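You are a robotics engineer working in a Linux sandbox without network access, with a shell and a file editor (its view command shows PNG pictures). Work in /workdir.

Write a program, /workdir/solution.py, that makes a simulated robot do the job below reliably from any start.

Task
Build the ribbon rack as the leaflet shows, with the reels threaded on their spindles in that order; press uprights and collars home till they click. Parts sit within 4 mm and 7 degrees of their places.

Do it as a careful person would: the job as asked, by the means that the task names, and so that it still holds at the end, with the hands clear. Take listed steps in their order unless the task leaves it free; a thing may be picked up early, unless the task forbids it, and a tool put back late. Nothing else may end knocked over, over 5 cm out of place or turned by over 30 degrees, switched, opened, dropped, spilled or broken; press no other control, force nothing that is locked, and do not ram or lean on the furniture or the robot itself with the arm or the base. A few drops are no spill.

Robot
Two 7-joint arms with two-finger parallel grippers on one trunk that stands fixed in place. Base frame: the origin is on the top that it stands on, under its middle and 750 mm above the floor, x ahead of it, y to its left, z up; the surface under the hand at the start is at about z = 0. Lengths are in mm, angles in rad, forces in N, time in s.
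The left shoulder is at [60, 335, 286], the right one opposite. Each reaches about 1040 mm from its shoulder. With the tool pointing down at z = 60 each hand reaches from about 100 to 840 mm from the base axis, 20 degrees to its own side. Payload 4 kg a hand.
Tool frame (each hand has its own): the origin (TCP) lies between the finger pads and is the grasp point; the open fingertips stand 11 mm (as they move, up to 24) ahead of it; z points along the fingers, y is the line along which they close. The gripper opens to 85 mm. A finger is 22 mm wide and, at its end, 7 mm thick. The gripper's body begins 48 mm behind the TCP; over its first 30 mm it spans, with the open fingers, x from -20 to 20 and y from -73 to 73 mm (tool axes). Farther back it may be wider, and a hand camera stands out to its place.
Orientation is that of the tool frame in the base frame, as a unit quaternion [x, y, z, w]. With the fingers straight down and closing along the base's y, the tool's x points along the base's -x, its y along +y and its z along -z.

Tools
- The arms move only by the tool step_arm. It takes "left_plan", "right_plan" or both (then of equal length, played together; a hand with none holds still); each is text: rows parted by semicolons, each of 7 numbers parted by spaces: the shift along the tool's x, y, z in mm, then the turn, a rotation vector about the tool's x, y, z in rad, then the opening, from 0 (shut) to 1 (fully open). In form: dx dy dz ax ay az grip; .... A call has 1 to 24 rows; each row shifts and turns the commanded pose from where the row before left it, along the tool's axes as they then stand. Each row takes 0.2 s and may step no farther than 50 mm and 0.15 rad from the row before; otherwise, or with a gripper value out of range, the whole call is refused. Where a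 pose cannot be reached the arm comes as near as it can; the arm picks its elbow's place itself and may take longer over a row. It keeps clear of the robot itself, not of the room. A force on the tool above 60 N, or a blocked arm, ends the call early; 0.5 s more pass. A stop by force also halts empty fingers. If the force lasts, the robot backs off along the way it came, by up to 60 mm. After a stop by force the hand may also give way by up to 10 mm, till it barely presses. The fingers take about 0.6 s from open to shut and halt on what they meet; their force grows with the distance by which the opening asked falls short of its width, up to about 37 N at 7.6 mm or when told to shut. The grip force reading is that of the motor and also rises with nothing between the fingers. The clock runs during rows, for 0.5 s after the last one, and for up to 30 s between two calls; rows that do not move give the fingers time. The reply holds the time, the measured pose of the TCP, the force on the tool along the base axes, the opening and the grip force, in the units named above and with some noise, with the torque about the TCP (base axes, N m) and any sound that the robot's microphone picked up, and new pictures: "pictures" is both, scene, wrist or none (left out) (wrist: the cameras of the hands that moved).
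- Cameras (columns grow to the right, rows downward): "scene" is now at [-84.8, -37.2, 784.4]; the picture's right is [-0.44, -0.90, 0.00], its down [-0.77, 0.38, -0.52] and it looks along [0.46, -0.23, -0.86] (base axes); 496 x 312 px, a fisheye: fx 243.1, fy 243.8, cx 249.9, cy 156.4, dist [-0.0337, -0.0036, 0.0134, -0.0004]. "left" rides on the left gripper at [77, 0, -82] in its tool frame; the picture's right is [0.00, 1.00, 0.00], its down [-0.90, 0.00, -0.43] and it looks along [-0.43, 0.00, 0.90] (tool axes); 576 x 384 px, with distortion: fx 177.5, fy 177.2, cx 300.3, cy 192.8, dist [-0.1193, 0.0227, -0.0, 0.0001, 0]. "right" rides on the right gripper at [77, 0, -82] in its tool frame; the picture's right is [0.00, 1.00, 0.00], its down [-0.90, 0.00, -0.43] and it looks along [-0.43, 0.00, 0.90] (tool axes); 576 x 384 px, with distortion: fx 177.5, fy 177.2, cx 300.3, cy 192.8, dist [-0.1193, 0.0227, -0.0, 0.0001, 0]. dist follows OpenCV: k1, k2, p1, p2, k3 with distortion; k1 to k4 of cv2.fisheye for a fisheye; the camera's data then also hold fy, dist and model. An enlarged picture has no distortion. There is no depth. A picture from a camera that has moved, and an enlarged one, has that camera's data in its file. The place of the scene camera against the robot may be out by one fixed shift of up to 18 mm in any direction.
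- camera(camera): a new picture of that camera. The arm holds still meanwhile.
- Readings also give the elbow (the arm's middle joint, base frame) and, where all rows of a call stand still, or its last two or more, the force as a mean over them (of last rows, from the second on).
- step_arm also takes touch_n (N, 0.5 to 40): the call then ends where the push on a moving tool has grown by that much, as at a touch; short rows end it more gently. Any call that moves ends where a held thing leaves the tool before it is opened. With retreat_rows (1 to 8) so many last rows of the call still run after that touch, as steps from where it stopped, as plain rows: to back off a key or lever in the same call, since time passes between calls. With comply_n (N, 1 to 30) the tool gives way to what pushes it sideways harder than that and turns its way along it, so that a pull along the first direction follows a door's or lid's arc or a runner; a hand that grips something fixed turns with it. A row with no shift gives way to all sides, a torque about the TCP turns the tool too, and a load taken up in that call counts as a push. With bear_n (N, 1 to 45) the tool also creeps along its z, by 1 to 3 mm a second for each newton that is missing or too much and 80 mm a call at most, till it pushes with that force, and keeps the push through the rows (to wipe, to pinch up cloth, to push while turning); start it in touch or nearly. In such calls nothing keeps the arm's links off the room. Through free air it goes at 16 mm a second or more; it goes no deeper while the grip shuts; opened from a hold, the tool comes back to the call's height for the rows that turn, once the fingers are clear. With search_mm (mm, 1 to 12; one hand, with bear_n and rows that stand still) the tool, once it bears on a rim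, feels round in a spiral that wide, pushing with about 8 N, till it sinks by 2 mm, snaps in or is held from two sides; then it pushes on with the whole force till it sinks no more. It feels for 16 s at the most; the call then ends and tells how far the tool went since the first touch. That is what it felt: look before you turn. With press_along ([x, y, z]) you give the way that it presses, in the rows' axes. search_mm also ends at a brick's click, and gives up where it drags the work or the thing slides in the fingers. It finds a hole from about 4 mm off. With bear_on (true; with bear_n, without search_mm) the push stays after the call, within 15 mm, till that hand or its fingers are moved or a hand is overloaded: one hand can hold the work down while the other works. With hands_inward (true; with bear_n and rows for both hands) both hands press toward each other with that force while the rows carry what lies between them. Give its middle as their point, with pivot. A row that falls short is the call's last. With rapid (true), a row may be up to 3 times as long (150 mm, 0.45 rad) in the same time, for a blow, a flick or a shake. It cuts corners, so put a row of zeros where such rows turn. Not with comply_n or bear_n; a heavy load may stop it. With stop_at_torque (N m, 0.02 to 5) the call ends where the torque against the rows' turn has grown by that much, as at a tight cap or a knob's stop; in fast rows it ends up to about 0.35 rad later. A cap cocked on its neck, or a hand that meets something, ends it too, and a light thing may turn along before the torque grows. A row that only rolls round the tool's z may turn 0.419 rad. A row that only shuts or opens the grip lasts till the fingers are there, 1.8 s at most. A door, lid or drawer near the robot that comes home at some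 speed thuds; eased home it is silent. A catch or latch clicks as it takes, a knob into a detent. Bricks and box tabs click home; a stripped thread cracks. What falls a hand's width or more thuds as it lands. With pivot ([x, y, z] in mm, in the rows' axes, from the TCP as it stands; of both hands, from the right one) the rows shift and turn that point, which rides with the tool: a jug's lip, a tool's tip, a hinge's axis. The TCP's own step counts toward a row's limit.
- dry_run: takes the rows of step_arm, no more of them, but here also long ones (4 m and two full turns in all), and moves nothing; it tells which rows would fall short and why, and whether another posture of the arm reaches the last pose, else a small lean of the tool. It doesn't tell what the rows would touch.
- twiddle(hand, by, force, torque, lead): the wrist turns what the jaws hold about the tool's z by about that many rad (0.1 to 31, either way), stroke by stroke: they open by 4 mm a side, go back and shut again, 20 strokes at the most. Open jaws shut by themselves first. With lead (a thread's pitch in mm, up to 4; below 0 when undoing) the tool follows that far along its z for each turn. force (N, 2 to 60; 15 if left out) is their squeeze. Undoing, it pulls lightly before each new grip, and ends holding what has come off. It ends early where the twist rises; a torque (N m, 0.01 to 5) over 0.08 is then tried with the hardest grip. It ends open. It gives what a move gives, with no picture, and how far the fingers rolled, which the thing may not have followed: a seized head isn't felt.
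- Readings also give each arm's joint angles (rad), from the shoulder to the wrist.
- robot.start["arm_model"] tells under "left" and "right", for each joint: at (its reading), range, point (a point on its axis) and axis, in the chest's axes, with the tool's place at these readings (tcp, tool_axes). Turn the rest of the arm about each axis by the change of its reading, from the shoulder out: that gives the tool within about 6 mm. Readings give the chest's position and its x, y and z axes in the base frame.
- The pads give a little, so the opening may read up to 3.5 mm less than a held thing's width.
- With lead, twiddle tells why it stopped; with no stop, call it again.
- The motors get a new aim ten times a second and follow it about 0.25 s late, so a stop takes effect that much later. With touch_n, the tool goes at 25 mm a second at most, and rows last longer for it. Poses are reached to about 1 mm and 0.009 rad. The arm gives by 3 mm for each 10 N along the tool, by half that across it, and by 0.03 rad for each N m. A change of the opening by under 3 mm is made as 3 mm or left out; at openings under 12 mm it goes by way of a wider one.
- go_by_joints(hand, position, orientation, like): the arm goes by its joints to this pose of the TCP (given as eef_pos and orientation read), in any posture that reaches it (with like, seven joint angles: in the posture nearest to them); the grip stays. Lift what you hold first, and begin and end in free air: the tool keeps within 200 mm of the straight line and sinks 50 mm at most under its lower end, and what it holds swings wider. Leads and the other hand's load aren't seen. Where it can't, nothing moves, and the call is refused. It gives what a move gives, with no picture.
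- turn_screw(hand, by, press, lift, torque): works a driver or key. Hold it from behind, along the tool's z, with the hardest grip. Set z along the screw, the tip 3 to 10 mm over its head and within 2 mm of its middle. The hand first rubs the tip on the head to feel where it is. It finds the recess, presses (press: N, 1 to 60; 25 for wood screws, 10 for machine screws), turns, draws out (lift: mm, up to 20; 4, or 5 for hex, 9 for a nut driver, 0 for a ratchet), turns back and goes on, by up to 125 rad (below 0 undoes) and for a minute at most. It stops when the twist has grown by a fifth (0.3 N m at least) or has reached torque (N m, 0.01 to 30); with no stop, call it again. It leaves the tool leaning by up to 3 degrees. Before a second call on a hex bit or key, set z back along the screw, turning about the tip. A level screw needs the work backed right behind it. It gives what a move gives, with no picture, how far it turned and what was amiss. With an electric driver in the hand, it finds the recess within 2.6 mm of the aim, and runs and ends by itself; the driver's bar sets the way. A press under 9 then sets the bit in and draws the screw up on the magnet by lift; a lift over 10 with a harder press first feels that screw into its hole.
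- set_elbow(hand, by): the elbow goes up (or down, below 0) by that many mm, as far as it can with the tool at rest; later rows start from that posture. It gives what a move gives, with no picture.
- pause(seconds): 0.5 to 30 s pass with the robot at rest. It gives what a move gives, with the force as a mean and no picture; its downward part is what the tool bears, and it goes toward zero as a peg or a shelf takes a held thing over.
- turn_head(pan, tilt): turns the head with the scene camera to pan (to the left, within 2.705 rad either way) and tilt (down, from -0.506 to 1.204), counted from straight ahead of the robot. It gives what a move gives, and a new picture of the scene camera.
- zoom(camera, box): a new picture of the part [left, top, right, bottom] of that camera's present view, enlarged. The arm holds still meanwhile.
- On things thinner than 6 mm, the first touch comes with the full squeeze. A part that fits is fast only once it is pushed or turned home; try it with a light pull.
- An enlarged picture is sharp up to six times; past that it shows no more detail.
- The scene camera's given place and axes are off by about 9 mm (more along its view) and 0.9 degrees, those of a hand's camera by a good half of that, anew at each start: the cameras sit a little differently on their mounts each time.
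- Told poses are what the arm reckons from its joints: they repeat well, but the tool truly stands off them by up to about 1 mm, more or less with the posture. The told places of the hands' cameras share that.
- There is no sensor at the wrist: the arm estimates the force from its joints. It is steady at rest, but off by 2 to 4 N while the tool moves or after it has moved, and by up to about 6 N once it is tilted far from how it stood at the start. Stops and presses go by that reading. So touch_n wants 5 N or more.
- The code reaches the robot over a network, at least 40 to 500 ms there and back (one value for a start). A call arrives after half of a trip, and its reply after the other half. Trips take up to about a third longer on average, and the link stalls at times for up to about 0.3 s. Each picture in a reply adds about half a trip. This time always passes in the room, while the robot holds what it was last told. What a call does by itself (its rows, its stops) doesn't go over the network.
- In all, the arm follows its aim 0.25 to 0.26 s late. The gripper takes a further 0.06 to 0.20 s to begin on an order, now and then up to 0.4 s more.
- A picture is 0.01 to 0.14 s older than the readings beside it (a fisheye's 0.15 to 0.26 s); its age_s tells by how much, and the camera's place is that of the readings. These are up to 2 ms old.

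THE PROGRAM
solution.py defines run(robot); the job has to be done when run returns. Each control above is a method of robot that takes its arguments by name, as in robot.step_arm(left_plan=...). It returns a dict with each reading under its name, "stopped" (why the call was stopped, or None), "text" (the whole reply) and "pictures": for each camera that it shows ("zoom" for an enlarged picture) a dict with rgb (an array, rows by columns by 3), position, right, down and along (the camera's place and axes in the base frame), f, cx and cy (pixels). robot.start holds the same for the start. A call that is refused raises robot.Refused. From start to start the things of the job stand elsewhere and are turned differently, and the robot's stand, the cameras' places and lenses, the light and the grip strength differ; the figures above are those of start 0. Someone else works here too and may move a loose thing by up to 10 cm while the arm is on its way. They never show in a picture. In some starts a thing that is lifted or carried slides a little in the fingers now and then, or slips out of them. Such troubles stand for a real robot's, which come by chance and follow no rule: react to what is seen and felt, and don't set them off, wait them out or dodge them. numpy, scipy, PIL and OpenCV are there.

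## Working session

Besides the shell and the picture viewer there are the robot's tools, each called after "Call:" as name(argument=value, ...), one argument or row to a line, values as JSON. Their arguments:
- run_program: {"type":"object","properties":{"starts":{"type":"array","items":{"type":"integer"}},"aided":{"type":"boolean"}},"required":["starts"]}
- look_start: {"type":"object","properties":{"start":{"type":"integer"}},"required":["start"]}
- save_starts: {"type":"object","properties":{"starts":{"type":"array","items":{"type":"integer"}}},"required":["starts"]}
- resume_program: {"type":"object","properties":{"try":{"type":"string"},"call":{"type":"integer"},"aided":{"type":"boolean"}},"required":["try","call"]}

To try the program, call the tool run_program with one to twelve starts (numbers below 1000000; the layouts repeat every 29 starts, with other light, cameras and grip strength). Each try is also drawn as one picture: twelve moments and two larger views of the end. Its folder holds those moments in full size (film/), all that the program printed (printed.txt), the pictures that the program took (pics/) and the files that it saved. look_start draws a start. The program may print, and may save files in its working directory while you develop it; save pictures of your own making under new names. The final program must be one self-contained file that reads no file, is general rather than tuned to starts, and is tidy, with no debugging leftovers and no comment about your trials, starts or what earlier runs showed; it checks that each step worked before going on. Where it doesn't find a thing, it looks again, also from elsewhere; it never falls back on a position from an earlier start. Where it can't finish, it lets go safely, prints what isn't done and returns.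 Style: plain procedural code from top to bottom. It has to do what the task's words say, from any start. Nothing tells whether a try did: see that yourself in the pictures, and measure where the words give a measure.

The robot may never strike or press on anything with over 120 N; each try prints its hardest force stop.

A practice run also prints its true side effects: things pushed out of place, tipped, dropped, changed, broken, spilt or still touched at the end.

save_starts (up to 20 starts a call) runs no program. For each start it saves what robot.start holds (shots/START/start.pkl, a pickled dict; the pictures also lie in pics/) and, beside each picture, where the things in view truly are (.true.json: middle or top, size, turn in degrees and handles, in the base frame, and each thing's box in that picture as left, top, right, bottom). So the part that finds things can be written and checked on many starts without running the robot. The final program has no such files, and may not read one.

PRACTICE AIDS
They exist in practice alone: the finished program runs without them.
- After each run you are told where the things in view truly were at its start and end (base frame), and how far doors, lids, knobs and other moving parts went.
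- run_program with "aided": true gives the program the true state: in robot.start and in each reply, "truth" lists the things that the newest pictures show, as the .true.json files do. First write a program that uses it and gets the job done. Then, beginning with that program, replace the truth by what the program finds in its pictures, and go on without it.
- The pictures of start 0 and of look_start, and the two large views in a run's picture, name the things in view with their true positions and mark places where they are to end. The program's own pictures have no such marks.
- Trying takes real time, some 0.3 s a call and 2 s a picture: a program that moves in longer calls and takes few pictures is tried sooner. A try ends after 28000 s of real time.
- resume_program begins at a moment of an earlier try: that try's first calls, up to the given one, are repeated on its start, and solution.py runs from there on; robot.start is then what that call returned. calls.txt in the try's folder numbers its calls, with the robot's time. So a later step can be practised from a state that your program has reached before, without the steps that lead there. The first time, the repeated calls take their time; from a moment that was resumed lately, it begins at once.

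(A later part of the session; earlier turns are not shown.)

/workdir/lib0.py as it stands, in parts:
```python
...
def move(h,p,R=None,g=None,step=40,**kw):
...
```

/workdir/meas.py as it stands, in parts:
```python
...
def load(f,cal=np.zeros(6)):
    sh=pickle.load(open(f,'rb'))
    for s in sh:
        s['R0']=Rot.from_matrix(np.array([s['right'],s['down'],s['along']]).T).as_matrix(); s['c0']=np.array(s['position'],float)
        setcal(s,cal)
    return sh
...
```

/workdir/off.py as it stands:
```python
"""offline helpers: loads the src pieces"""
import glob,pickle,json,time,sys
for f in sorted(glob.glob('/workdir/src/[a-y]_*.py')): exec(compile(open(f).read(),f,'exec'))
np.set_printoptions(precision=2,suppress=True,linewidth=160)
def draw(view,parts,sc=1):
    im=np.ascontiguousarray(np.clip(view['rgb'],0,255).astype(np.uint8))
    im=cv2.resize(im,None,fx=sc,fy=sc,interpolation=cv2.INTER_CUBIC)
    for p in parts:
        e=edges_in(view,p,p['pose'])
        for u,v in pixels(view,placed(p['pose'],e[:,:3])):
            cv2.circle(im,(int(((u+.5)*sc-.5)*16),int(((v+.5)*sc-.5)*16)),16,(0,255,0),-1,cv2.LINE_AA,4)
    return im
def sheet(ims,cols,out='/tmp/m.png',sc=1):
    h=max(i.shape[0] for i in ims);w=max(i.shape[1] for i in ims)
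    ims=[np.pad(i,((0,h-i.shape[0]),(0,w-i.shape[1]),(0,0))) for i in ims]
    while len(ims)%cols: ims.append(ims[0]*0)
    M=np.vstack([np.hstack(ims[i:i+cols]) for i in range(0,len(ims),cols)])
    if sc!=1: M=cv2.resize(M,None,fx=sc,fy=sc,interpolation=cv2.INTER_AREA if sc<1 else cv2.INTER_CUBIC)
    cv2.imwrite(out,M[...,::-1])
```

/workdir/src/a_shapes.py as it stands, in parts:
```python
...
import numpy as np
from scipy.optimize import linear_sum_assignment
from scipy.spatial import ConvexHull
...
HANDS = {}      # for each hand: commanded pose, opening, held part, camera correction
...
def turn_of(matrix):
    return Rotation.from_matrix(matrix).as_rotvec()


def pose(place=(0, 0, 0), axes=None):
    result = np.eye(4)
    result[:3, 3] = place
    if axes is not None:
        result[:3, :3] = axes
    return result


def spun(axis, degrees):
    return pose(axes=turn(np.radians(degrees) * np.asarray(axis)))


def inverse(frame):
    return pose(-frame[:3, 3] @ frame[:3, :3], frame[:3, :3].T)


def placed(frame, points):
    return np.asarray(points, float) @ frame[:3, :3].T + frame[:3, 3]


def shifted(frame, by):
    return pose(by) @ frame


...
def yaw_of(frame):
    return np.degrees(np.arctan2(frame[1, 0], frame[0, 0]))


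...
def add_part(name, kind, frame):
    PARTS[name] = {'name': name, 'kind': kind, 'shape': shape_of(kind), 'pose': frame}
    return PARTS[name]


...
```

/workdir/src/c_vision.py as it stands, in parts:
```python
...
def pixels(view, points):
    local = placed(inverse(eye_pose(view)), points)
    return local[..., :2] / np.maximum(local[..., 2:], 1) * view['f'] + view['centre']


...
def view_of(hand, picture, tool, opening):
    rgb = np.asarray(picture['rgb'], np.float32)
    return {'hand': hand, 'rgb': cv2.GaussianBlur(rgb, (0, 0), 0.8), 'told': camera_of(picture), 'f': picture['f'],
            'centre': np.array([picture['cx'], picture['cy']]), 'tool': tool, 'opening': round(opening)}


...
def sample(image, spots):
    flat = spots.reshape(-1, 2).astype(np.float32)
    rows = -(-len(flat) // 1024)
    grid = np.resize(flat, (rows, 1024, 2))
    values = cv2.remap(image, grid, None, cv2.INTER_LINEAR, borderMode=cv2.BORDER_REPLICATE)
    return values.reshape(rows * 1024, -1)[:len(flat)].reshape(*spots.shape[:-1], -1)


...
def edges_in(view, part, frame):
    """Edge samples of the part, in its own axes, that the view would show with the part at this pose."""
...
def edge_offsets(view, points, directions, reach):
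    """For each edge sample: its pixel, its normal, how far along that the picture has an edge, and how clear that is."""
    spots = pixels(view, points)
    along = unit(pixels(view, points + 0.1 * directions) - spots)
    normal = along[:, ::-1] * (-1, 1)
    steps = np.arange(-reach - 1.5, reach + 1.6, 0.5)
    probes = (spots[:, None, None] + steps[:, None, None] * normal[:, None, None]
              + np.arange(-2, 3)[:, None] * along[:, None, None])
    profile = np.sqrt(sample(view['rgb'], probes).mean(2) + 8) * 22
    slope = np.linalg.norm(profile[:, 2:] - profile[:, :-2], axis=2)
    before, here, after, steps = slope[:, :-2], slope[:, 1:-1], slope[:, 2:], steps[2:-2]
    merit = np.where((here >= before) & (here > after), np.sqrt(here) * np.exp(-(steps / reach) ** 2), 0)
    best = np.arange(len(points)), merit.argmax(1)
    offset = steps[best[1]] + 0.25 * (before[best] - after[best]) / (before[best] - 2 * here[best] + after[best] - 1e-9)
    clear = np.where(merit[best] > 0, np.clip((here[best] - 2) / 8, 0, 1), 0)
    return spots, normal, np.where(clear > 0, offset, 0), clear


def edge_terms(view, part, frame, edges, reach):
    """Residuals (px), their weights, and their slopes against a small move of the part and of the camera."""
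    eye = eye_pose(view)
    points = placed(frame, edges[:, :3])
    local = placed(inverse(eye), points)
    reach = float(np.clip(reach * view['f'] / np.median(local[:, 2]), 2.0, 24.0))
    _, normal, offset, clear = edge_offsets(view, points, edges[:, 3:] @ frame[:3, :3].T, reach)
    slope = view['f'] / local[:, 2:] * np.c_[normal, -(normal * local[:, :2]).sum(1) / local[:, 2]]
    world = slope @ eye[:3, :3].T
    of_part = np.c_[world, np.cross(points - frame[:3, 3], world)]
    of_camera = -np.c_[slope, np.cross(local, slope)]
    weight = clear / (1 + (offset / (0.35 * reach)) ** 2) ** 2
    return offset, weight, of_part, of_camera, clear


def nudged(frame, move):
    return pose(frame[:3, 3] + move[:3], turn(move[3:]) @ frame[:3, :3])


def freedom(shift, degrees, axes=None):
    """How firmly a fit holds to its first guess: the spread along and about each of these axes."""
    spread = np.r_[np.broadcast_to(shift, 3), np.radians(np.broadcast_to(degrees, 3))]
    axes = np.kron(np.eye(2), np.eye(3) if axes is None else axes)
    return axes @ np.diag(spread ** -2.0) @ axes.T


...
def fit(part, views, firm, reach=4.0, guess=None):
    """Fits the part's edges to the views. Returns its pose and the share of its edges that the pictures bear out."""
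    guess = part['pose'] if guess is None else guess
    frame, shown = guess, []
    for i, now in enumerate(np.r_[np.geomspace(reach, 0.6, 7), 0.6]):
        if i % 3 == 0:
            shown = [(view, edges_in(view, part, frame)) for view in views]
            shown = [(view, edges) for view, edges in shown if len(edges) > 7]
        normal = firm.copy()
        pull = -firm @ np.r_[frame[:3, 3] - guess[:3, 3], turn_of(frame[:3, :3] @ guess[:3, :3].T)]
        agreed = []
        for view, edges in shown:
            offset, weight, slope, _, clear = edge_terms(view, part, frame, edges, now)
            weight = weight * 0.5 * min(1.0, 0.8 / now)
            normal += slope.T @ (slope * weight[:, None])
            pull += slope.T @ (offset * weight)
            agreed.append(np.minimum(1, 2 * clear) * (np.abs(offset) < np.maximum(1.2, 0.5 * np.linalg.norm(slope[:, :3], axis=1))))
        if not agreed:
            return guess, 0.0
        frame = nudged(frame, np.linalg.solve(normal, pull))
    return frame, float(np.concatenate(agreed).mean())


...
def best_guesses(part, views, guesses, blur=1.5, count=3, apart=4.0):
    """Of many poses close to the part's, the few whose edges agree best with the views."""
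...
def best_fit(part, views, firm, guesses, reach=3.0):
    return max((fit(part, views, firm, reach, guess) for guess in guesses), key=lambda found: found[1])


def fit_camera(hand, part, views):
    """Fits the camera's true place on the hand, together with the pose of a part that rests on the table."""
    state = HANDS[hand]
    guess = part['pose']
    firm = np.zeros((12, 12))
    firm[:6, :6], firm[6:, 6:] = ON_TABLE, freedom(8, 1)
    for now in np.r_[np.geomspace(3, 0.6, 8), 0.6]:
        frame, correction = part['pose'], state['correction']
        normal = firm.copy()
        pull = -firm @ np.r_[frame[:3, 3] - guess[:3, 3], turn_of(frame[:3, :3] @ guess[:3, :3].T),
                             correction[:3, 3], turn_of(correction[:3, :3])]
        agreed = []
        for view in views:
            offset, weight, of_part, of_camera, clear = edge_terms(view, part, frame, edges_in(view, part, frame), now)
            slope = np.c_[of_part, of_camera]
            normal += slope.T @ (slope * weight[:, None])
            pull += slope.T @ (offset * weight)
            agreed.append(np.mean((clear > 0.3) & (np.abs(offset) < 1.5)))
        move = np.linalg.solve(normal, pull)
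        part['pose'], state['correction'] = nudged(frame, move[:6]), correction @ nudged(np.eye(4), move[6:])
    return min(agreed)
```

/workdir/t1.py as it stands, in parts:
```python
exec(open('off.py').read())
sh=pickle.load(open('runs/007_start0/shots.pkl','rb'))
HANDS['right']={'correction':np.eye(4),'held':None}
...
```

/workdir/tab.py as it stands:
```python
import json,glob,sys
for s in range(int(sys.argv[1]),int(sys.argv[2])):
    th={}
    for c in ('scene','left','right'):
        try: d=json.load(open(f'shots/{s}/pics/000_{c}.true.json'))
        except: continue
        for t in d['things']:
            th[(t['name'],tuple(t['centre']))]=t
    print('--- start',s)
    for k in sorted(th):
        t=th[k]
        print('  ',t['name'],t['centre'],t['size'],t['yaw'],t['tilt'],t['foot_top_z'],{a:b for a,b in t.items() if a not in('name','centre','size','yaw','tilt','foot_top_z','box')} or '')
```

View /tmp/m.png

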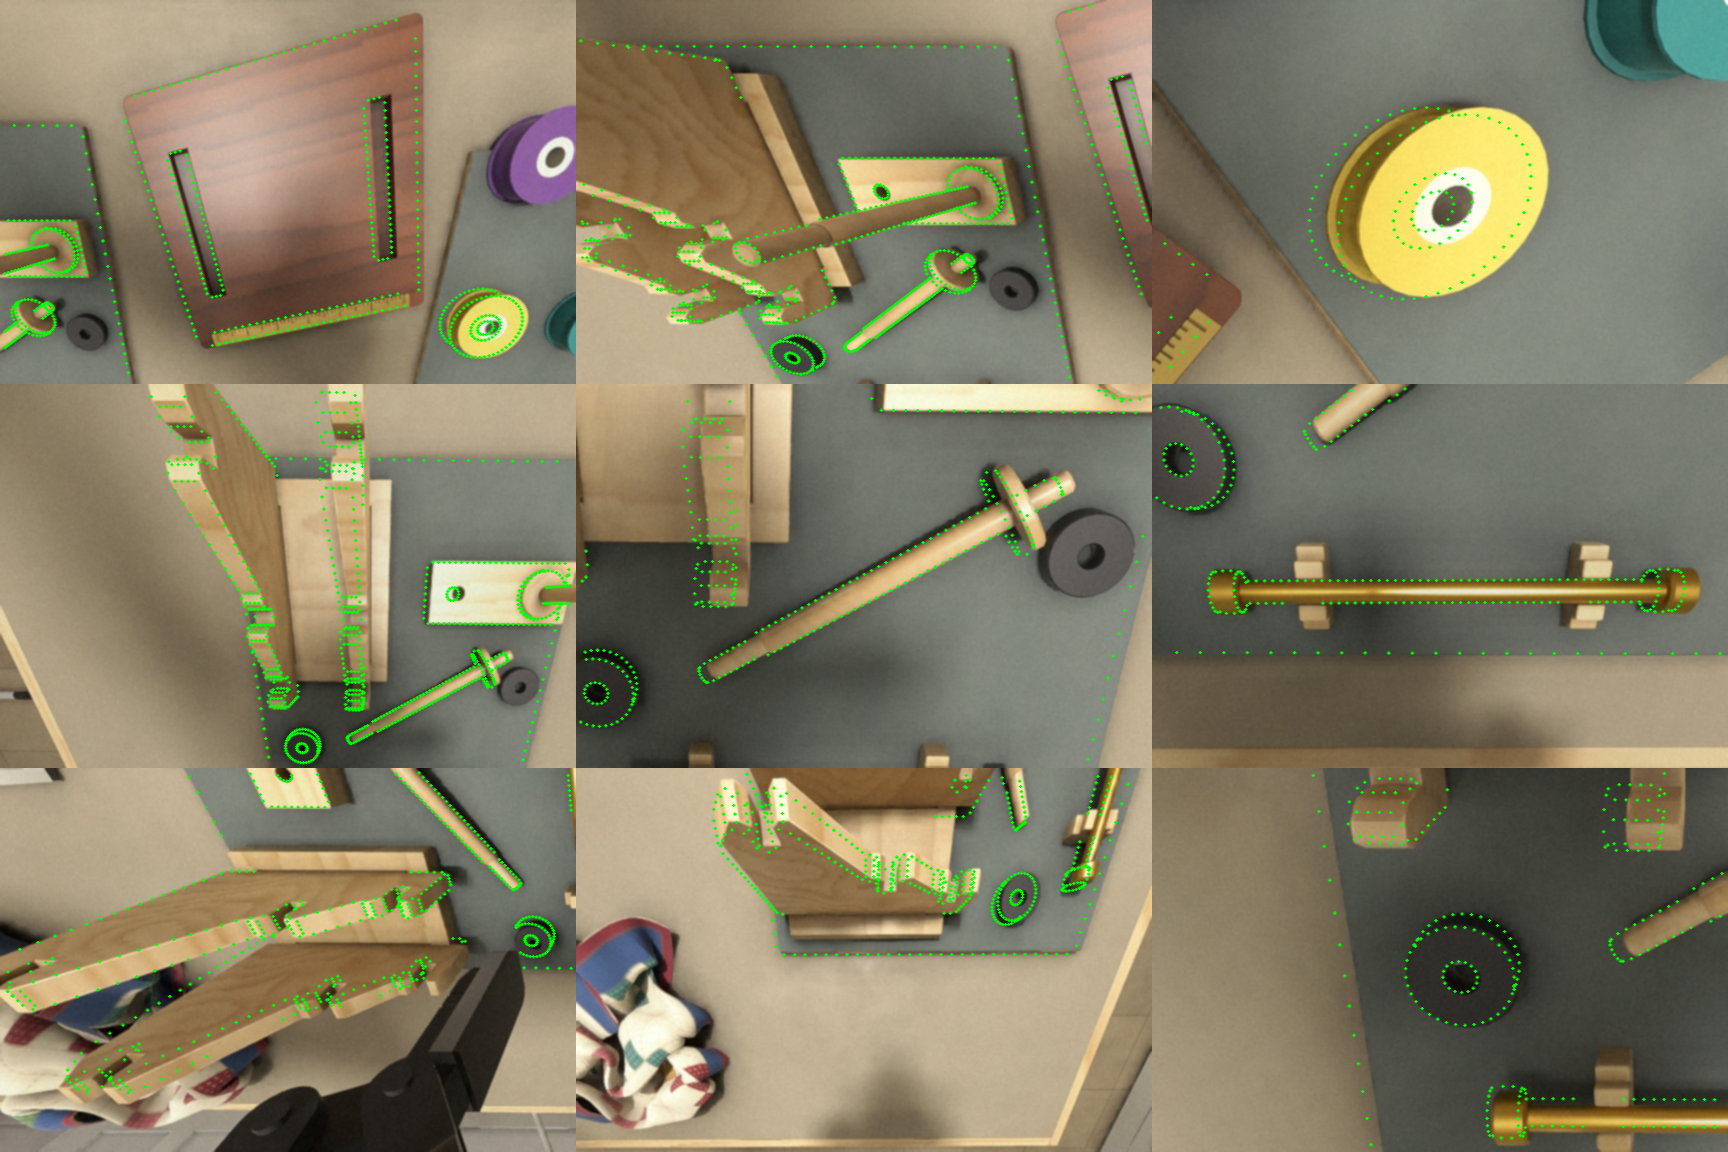

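```bash
cd /workdir && python3 - <<'E'
s=open('src/c_vision.py').read()
i=s.index('def fit_camera')
s=s[:i]+'''def near(frame, reach=8.0, step=2.0, yaws=(0,)):
    """The pose, shifted over the table and turned about the vertical in small steps."""
    steps = np.arange(-reach, reach + 0.1, step)
    return [nudged(frame, np.array([x, y, 0, 0, 0, np.radians(yaw)])) for x in steps for y in steps for yaw in yaws]


def fit_camera(hand, part, views):
    """Fits the camera's true place on the hand, and the pose of a part on the table. Returns the misfit in pixels."""
    state, guess, sightings = HANDS[hand], part['pose'], []
    for view in views:
        frame, share = best_fit(part, [view], freedom(10, 2), best_guesses(part, [view], near(guess, 16, 2, (-2, 0, 2))))
        if share > 0.7:
            points = edges_in(view, part, frame)[::4, :3]
            sightings.append((view, points, pixels(view, placed(frame, points))))
    if len(sightings) < 3:
        return np.inf

    def misfit(move):
        part['pose'], state['correction'] = nudged(guess, move[:6] * (1, 1, 0, 0, 0, 1)), nudged(np.eye(4), move[6:])
        return np.concatenate([(pixels(view, placed(part['pose'], points)) - spots).ravel()
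                               for view, points, spots in sightings] + [move / np.repeat((30, 0.3, 3, 0.005), 3)])

    return np.sqrt(np.mean(misfit(least_squares(misfit, np.zeros(12), loss='soft_l1', x_scale='jac').x) ** 2))
'''
s=s.replace('''    """Residuals (px), their weights, and their slopes against a small move of the part and of the camera."""''','''    """For each edge sample: its offset (px), weight, slope against a small move of the part, and clearness."""''')
s=s.replace('''    slope = view['f'] / local[:, 2:] * np.c_[normal, -(normal * local[:, :2]).sum(1) / local[:, 2]]
    world = slope @ eye[:3, :3].T
    of_part = np.c_[world, np.cross(points - frame[:3, 3], world)]
    of_camera = -np.c_[slope, np.cross(local, slope)]
    weight = clear / (1 + (offset / (0.35 * reach)) ** 2) ** 2
    return offset, weight, of_part, of_camera, clear''','''    slope = view['f'] / local[:, 2:] * np.c_[normal, -(normal * local[:, :2]).sum(1) / local[:, 2]] @ eye[:3, :3].T
    weight = clear / (1 + (offset / (0.35 * reach)) ** 2) ** 2
    return offset, weight, np.c_[slope, np.cross(points - frame[:3, 3], slope)], clear''')
s=s.replace("offset, weight, slope, _, clear = edge_terms","offset, weight, slope, clear = edge_terms")
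open('src/c_vision.py','w').write(s)
s=open('src/a_shapes.py').read()
s=s.replace('from scipy.optimize import linear_sum_assignment','from scipy.optimize import least_squares, linear_sum_assignment')
open('src/a_shapes.py','w').write(s)
E
python3 t1.py; python3 tab.py 0 20 | grep -E "start|base|upright" | awk '/start/{printf "\n%s ", $3} /base/{printf "base %s %s yaw %s ", $4,$5,$10} /upright/{printf " up %s %s %s", $3,$4,$9}'
```

```text
(array([[ -0.22,  -0.98,  -0.  , 456.54],
       [  0.98,  -0.22,   0.  , -39.15],
       [ -0.  ,  -0.  ,   1.  ,  -0.14],
       [  0.  ,   0.  ,   0.  ,   1.  ]]), 0.6376128792762756)
0.8282423995808621 0.684626579284668
[-6.35 -2.14  5.67] [-0.77  4.67  3.79] [455.23 -42.3    0.  ] 102.32180457991251
tray [ 539.32 -310.38    0.13] 90.0 [-0.02 -0.02 57.3 ] 0.94 0.04
up0 [ 483.04 -344.77   20.77] 90.15 [-0.35  0.2  57.3 ] 0.73 0.04
up0 [ 481.49 -345.27   20.08] 90.09 [ 0.22  0.27 57.3 ] 0.94 0.01
up1 [ 483.28 -405.66   21.85] 89.9 [ 0.26  0.01 57.3 ] 0.55 0.06
s0 [ 479.55 -215.41    8.69] 90.0 [-0.08 -0.04 57.3 ] 0.79 0.04
bar [ 649.75 -310.63   23.94] -90.05 [ 0.35 57.3  -0.33] 0.74 0.04
yellow [540.48 124.32  18.68] -0.0 [-0.19 -0.94 57.29] 0.82 0.04
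yellow [539.86 123.37  19.88] 0.0 [ 0.06 -0.64 57.3 ] 1.0 0.01
c0 [ 607.38 -401.73   13.29] 0.01 [-0.99  4.03 57.15] 0.82 0.02
s1 [ 521.08 -229.53   26.14] 35.2 [ 30.07 -48.47  -5.43] 0.9 0.04

0  up [483.0, -405.0, 90.0 up [483.0, -345.0, 90.0base [455.0, -42.0, yaw 103.0 
1  up [483.0, -405.0, 90.0 up [483.0, -345.0, 90.0base [478.0, -55.0, yaw 81.0 
2  up [487.0, -408.0, 90.0 up [487.0, -348.0, 90.0base [480.0, -55.0, yaw 87.0 
3  up [480.0, -352.0, 95.0 up [485.0, -412.0, 95.0base [583.0, -65.0, yaw 176.0 
4  up [483.0, -405.0, 90.0 up [483.0, -345.0, 90.0base [507.0, -52.0, yaw 81.0 
5  up [483.0, -405.0, 90.0 up [483.0, -345.0, 90.0base [527.0, -53.0, yaw 95.0 
6  up [483.0, -505.0, 90.0 up [483.0, -445.0, 90.0base [504.0, -143.0, yaw 9.0 
7  up [483.0, -455.0, 90.0 up [483.0, -395.0, 90.0base [467.0, -95.0, yaw 83.0 
8  up [483.0, -405.0, 90.0 up [483.0, -345.0, 90.0base [536.0, -64.0, yaw -169.0 
9  up [478.0, -458.0, 87.0 up [481.0, -398.0, 87.0base [512.0, -105.0, yaw 99.0 
10  up [483.0, -405.0, 90.0 up [483.0, -345.0, 90.0base [532.0, -56.0, yaw 86.0 
11  up [585.0, -256.0, 135.0 up [628.0, -298.0, 135.0base [380.0, -51.0, yaw 143.0 
12  up [483.0, -405.0, 90.0 up [483.0, -345.0, 90.0base [458.0, -66.0, yaw 93.0 
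13  up [483.0, -405.0, 90.0 up [483.0, -345.0, 90.0base [524.0, -63.0, yaw 91.0 
14  up [483.0, -405.0, 90.0 up [483.0, -345.0, 90.0base [483.0, -33.0, yaw 88.0 
15  up [483.0, -405.0, 90.0 up [483.0, -345.0, 90.0base [475.0, -39.0, yaw 97.0 
16  up [483.0, -405.0, 90.0 up [483.0, -345.0, 90.0base [512.0, -29.0, yaw 91.0 
17  up [483.0, -405.0, 90.0 up [483.0, -345.0, 90.0base [524.0, -58.0, yaw 88.0 
18  up [483.0, -405.0, 90.0 up [483.0, -345.0, 90.0base [581.0, -54.0, yaw -175.0 
19  up [483.0, -405.0, 90.0 up [483.0, -345.0, 90.0base [490.0, -53.0, yaw 100.0 
```

View /tmp/m.png

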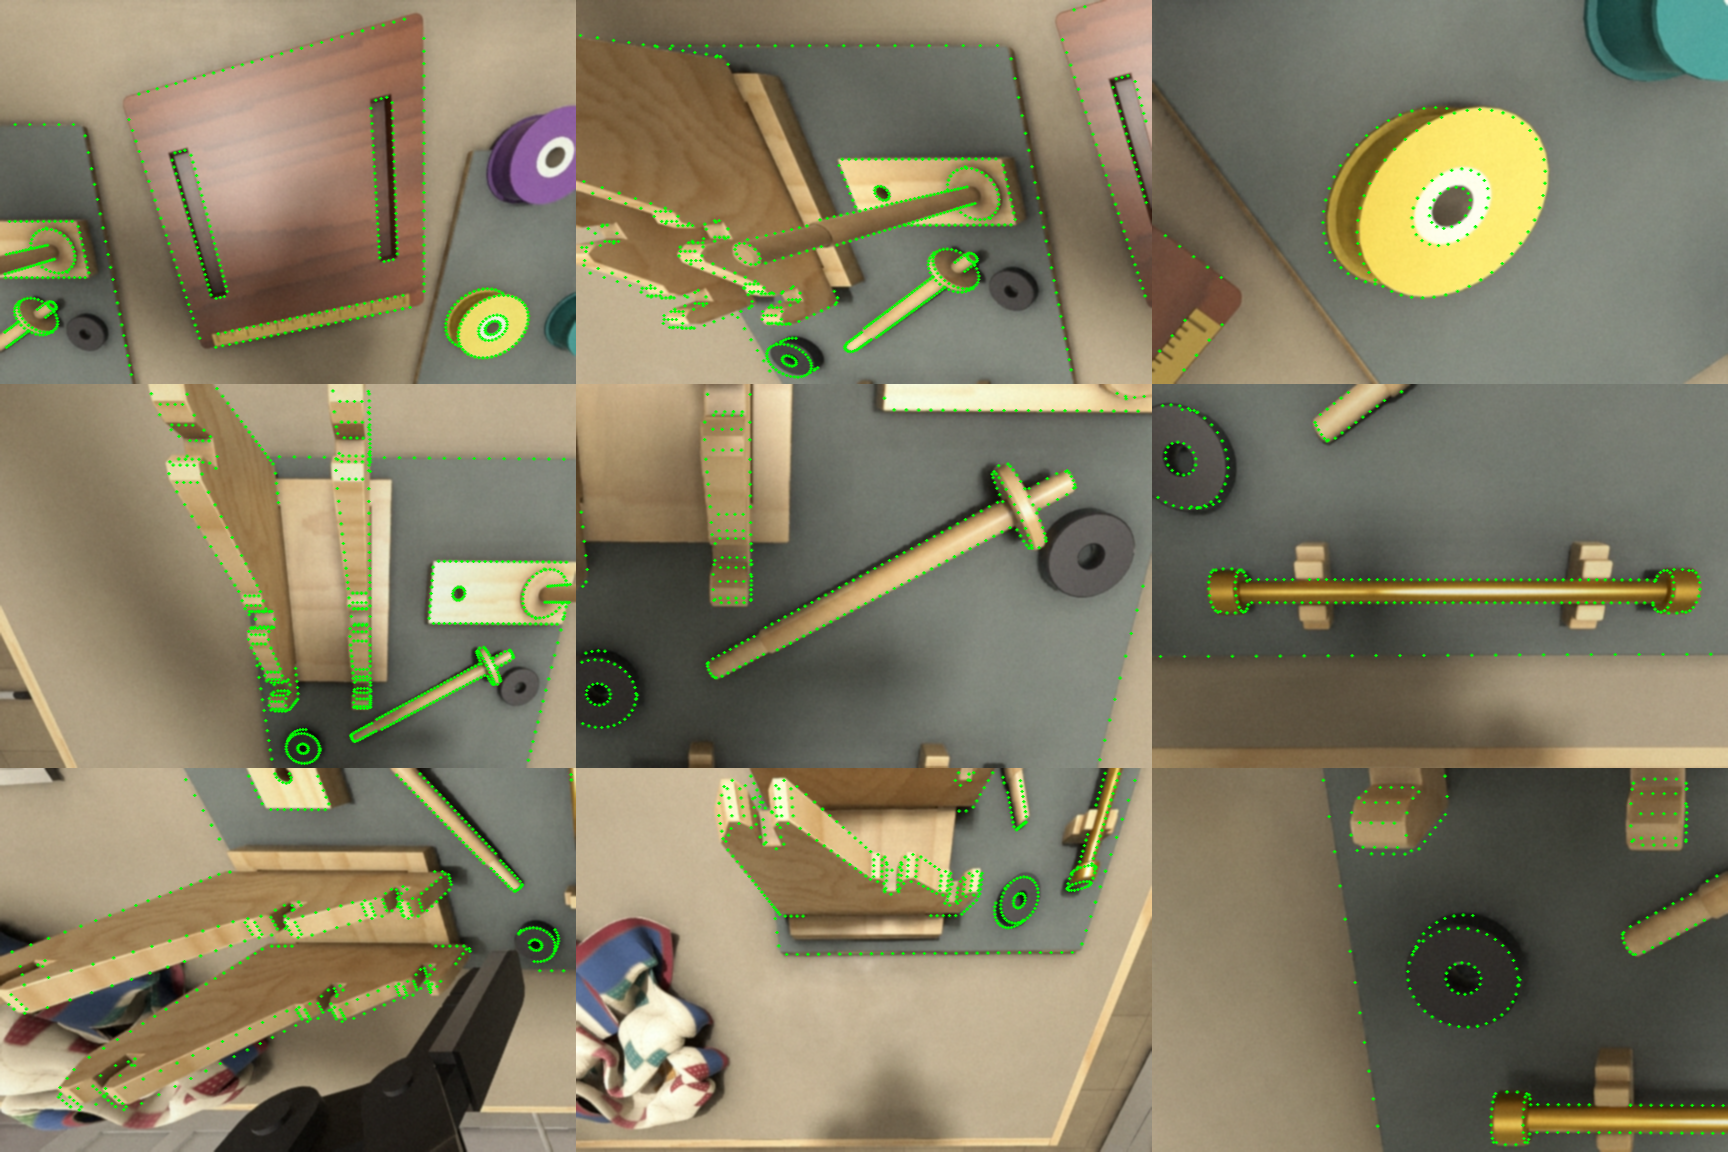

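```bash
cd /workdir && cat > t2.py <<'E'
exec(open('off.py').read())
sh=pickle.load(open('runs/007_start0/shots.pkl','rb'))
HANDS['right']={'correction':np.eye(4),'held':None}
V=[view_of('right',s,pose(*s['tool']),s['width']) for s in sh]
base=add_part('base','base',pose((455,-42,0))@spun(Z,103))
bv=[V[i] for i in (0,3,5,8,11,14)]
g=base['pose'];F=[]
for v in bv:
    f,q=best_fit(base,[v],freedom(10,2),best_guesses(base,[v],near(g,16,2,(-2,0,2))))
    f,q=fit(base,[v],freedom(30,10),1,f)
    e=edges_in(v,base,f);off,w,sl,cl=edge_terms(v,base,f,e,0.6)
    C=np.linalg.inv(sl.T@(sl*w[:,None]))*np.average(off**2,weights=w)
    print(f[:3,3],yaw_of(f).round(2),q.__round__(2),'rot in cam',v['told'][:3,:3].T@np.cross(f[:3,2],Z)*1000,'Zcam',v['told'][2,:3],'rms',np.sqrt(np.average(off**2,weights=w)).round(2),np.sqrt(np.diag(C))*[1,1,1,1000,1000,1000])
    F.append(f)
for sp,sr in ((0.6,0.002),(0.6,0.001),(0.3,0.004)):
    def res(m):
        B=nudged(g,m[:6]*(1,1,1,0,0,1));K=nudged(np.eye(4),m[6:]);r=[]
        for v,f in zip(bv,F):
            b=v['told']@K@inverse(v['told'])@f
            r+=[(b[:3,3]-B[:3,3])/sp,turn_of(b[:3,:3]@B[:3,:3].T)/sr]
        return np.concatenate(r+[m/np.array([30,30,0.5,1,1,1,3,3,3,.005,.005,.005])])
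    o=least_squares(res,np.zeros(12),x_scale='jac');print(o.x[:3],o.x[6:9],o.x[9:]*1000);print(o.fun[:36].reshape(6,6)*[sp,sp,sp,sr*1e3,sr*1e3,sr*1e3])
E
python3 t2.py
```

```text
[455.18 -36.29   1.76] 102.57 0.68 rot in cam [ 2.92 -6.6  -3.15] Zcam [-0.    0.43 -0.9 ] rms 0.27 [0.04 0.03 0.08 1.73 1.97 0.55]
[458.06 -38.47   5.85] 102.53 0.98 rot in cam [4.18 2.36 1.13] Zcam [-0.    0.43 -0.9 ] rms 0.27 [0.03 0.02 0.07 0.88 1.34 0.37]
[459.49 -41.61   6.53] 102.58 0.98 rot in cam [-6.29 -0.09 -0.01] Zcam [-0.    0.43 -0.9 ] rms 0.24 [0.02 0.01 0.04 0.91 1.07 0.29]
[458.48 -45.97   6.51] 102.49 0.98 rot in cam [-4.45 -4.1  -1.11] Zcam [ 0.    0.26 -0.97] rms 0.27 [0.03 0.02 0.08 1.32 1.09 0.34]
[457.23 -49.33   0.76] 102.29 0.68 rot in cam [ -6.96 -71.5  -34.23] Zcam [ 0.    0.43 -0.9 ] rms 0.26 [0.04 0.02 0.08 1.6  1.92 0.44]
[461.28 -42.3    5.04] 102.73 1.0 rot in cam [ 0.27 -1.4  -0.74] Zcam [-0.26  0.41 -0.87] rms 0.24 [0.02 0.02 0.07 1.02 1.05 0.31]
[ 0.1  -0.84  0.35] [-1.37 -1.18  4.13] [ -1.72 -10.46 -11.83]
[[  1.13   1.17  -3.14  -7.2   -4.63   0.35]
 [  0.08  -0.17   1.25 -16.33   7.89  -0.45]
 [ -0.6    0.09   1.94   4.56  14.5    0.43]
 [ -0.48  -0.11   2.16   8.26   4.43   1.29]
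 [  0.94  -1.5   -3.82 -64.74  -6.07  -5.  ]
 [ -1.08   0.53   2.13   1.85  12.81   3.37]]
[-0.01 -1.06  0.46] [-1.69 -1.14  4.05] [ -2.36  -7.06 -20.72]
[[  1.2    0.97  -3.17  -7.92  -5.26   0.38]
 [  0.46   0.2    1.27 -17.36   7.89  -0.42]
 [ -0.82   0.19   1.92   3.89  15.33   0.46]
 [ -0.07  -0.65   2.16   7.14   4.23   1.3 ]
 [  0.94  -1.4   -3.8  -63.91  -6.06  -4.96]
 [ -1.71   0.7    2.29   3.76  13.23   3.24]]
[ 0.18 -0.72  0.65] [-2.41 -0.72  3.99] [-0.16 -8.51 -5.47]
[[  1.08   1.22  -3.03  -2.71  -3.07   0.5 ]
 [ -0.12  -0.31   1.19 -12.02   5.87  -0.28]
 [ -0.65   0.     1.95   6.14   9.96   0.62]
 [ -0.7    0.14   1.95   6.86   0.79   0.74]
 [  0.92  -1.49  -3.87 -69.27  -7.32  -4.87]
 [ -0.53   0.44   2.05   1.34   8.34   3.29]]
```

```bash
cd /workdir && python3 - <<'E'
s=open('src/c_vision.py').read()
s=s.replace('''    profile = np.sqrt(sample(view['rgb'], probes).mean(2) + 8) * 22
    slope = np.linalg.norm(profile[:, 2:] - profile[:, :-2], axis=2)
''','''    profile = sample(view['rgb'], probes).mean(2)
    slope = np.linalg.norm(profile[:, 2:] - profile[:, :-2], axis=2) * 11 / np.sqrt(profile.mean((1, 2))[:, None] + 8)
''')
s=s.replace('''def near(frame, reach=8.0, step=2.0, yaws=(0,)):
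    """The pose, shifted over the table and turned about the vertical in small steps."""
    steps = np.arange(-reach, reach + 0.1, step)
    return [nudged(frame, np.array([x, y, 0, 0, 0, np.radians(yaw)])) for x in steps for y in steps for yaw in yaws]
''','''def near(frame, reach=8.0, step=2.0, yaws=(0,), heights=(0,)):
    """The pose, shifted and turned about the vertical in small steps."""
    steps = np.arange(-reach, reach + 0.1, step)
    turned = [nudged(frame, np.radians([0, 0, 0, 0, 0, yaw])) for yaw in yaws]
    return [shifted(each, (x, y, z)) for each in turned for x in steps for y in steps for z in heights]
''')
open('src/c_vision.py','w').write(s)
s=open('t2.py').read()
s=s.replace("near(g,16,2,(-2,0,2))))","near(g,16,2,(-1,0,1),(-8,-4,0,4,8)),count=5,apart=3))")
open('t2.py','w').write(s)
E
time python3 t2.py
```

```text
[453.7  -38.31   6.65] 102.47 0.99 rot in cam [ 0.74 -1.34 -0.64] Zcam [-0.    0.43 -0.9 ] rms 0.22 [0.02 0.02 0.04 0.89 1.01 0.26]
[458.06 -38.51   5.96] 102.53 0.98 rot in cam [4.4  4.27 2.04] Zcam [-0.    0.43 -0.9 ] rms 0.25 [0.03 0.02 0.06 0.82 1.22 0.35]
[459.46 -41.62   6.7 ] 102.58 0.98 rot in cam [-6.11  0.22  0.14] Zcam [-0.    0.43 -0.9 ] rms 0.19 [0.02 0.01 0.03 0.71 0.8  0.22]
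[458.45 -45.98   6.66] 102.51 0.98 rot in cam [-5.8  -5.34 -1.45] Zcam [ 0.    0.26 -0.97] rms 0.2 [0.02 0.02 0.05 0.97 0.77 0.24]
[456.64 -47.34   6.99] 102.59 0.97 rot in cam [-12.17  -6.9   -3.36] Zcam [ 0.    0.43 -0.9 ] rms 0.2 [0.02 0.01 0.04 0.89 0.73 0.22]
[461.21 -42.27   5.04] 102.72 1.0 rot in cam [-0.11 -0.69 -0.3 ] Zcam [-0.26  0.41 -0.87] rms 0.21 [0.02 0.02 0.06 0.85 0.87 0.25]
[ 0.2  -0.76  0.19] [-3.95 -2.36  6.01] [-2.84 -2.11  0.32]
[[-0.23 -0.    0.01 -0.28 -3.59 -1.8 ]
 [ 0.57  0.05 -0.43 -9.72 -0.53 -0.93]
 [-0.18 -0.06  0.13  3.27  2.01  0.02]
 [-0.16 -0.06  0.3  -0.45 -4.62 -0.8 ]
 [ 0.18 -0.09  0.53 -5.89 -9.35  0.3 ]
 [-0.17  0.17 -0.27 -2.73  1.5   3.2 ]]
[ 0.18 -0.79  0.21] [-4.02 -2.38  5.99] [-3.03 -1.56 -0.84]
[[-0.22 -0.03  0.   -0.28 -3.77 -1.8 ]
 [ 0.62  0.1  -0.43 -9.85 -0.66 -0.93]
 [-0.22 -0.04  0.13  3.09  2.03  0.02]
 [-0.11 -0.14  0.31 -0.73 -4.65 -0.81]
 [ 0.18 -0.08  0.54 -5.87 -9.17  0.31]
 [-0.26  0.19 -0.25 -2.58  1.48  3.21]]
[ 0.2  -0.72  0.19] [-3.88 -2.14  6.1 ] [-1.91 -2.78  1.65]
[[ -0.22   0.     0.01  -0.32  -2.66  -1.77]
 [  0.49  -0.03  -0.5   -9.08   0.17  -0.9 ]
 [ -0.16  -0.11   0.13   4.19   2.04   0.04]
 [ -0.22   0.05   0.2    0.41  -5.07  -0.74]
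 [  0.18  -0.09   0.48  -5.87 -10.28   0.33]
 [ -0.08   0.17  -0.26  -2.22   1.46   3.04]]
real	0m1.930s
user	0m1.856s
sys	0m0.250s
```

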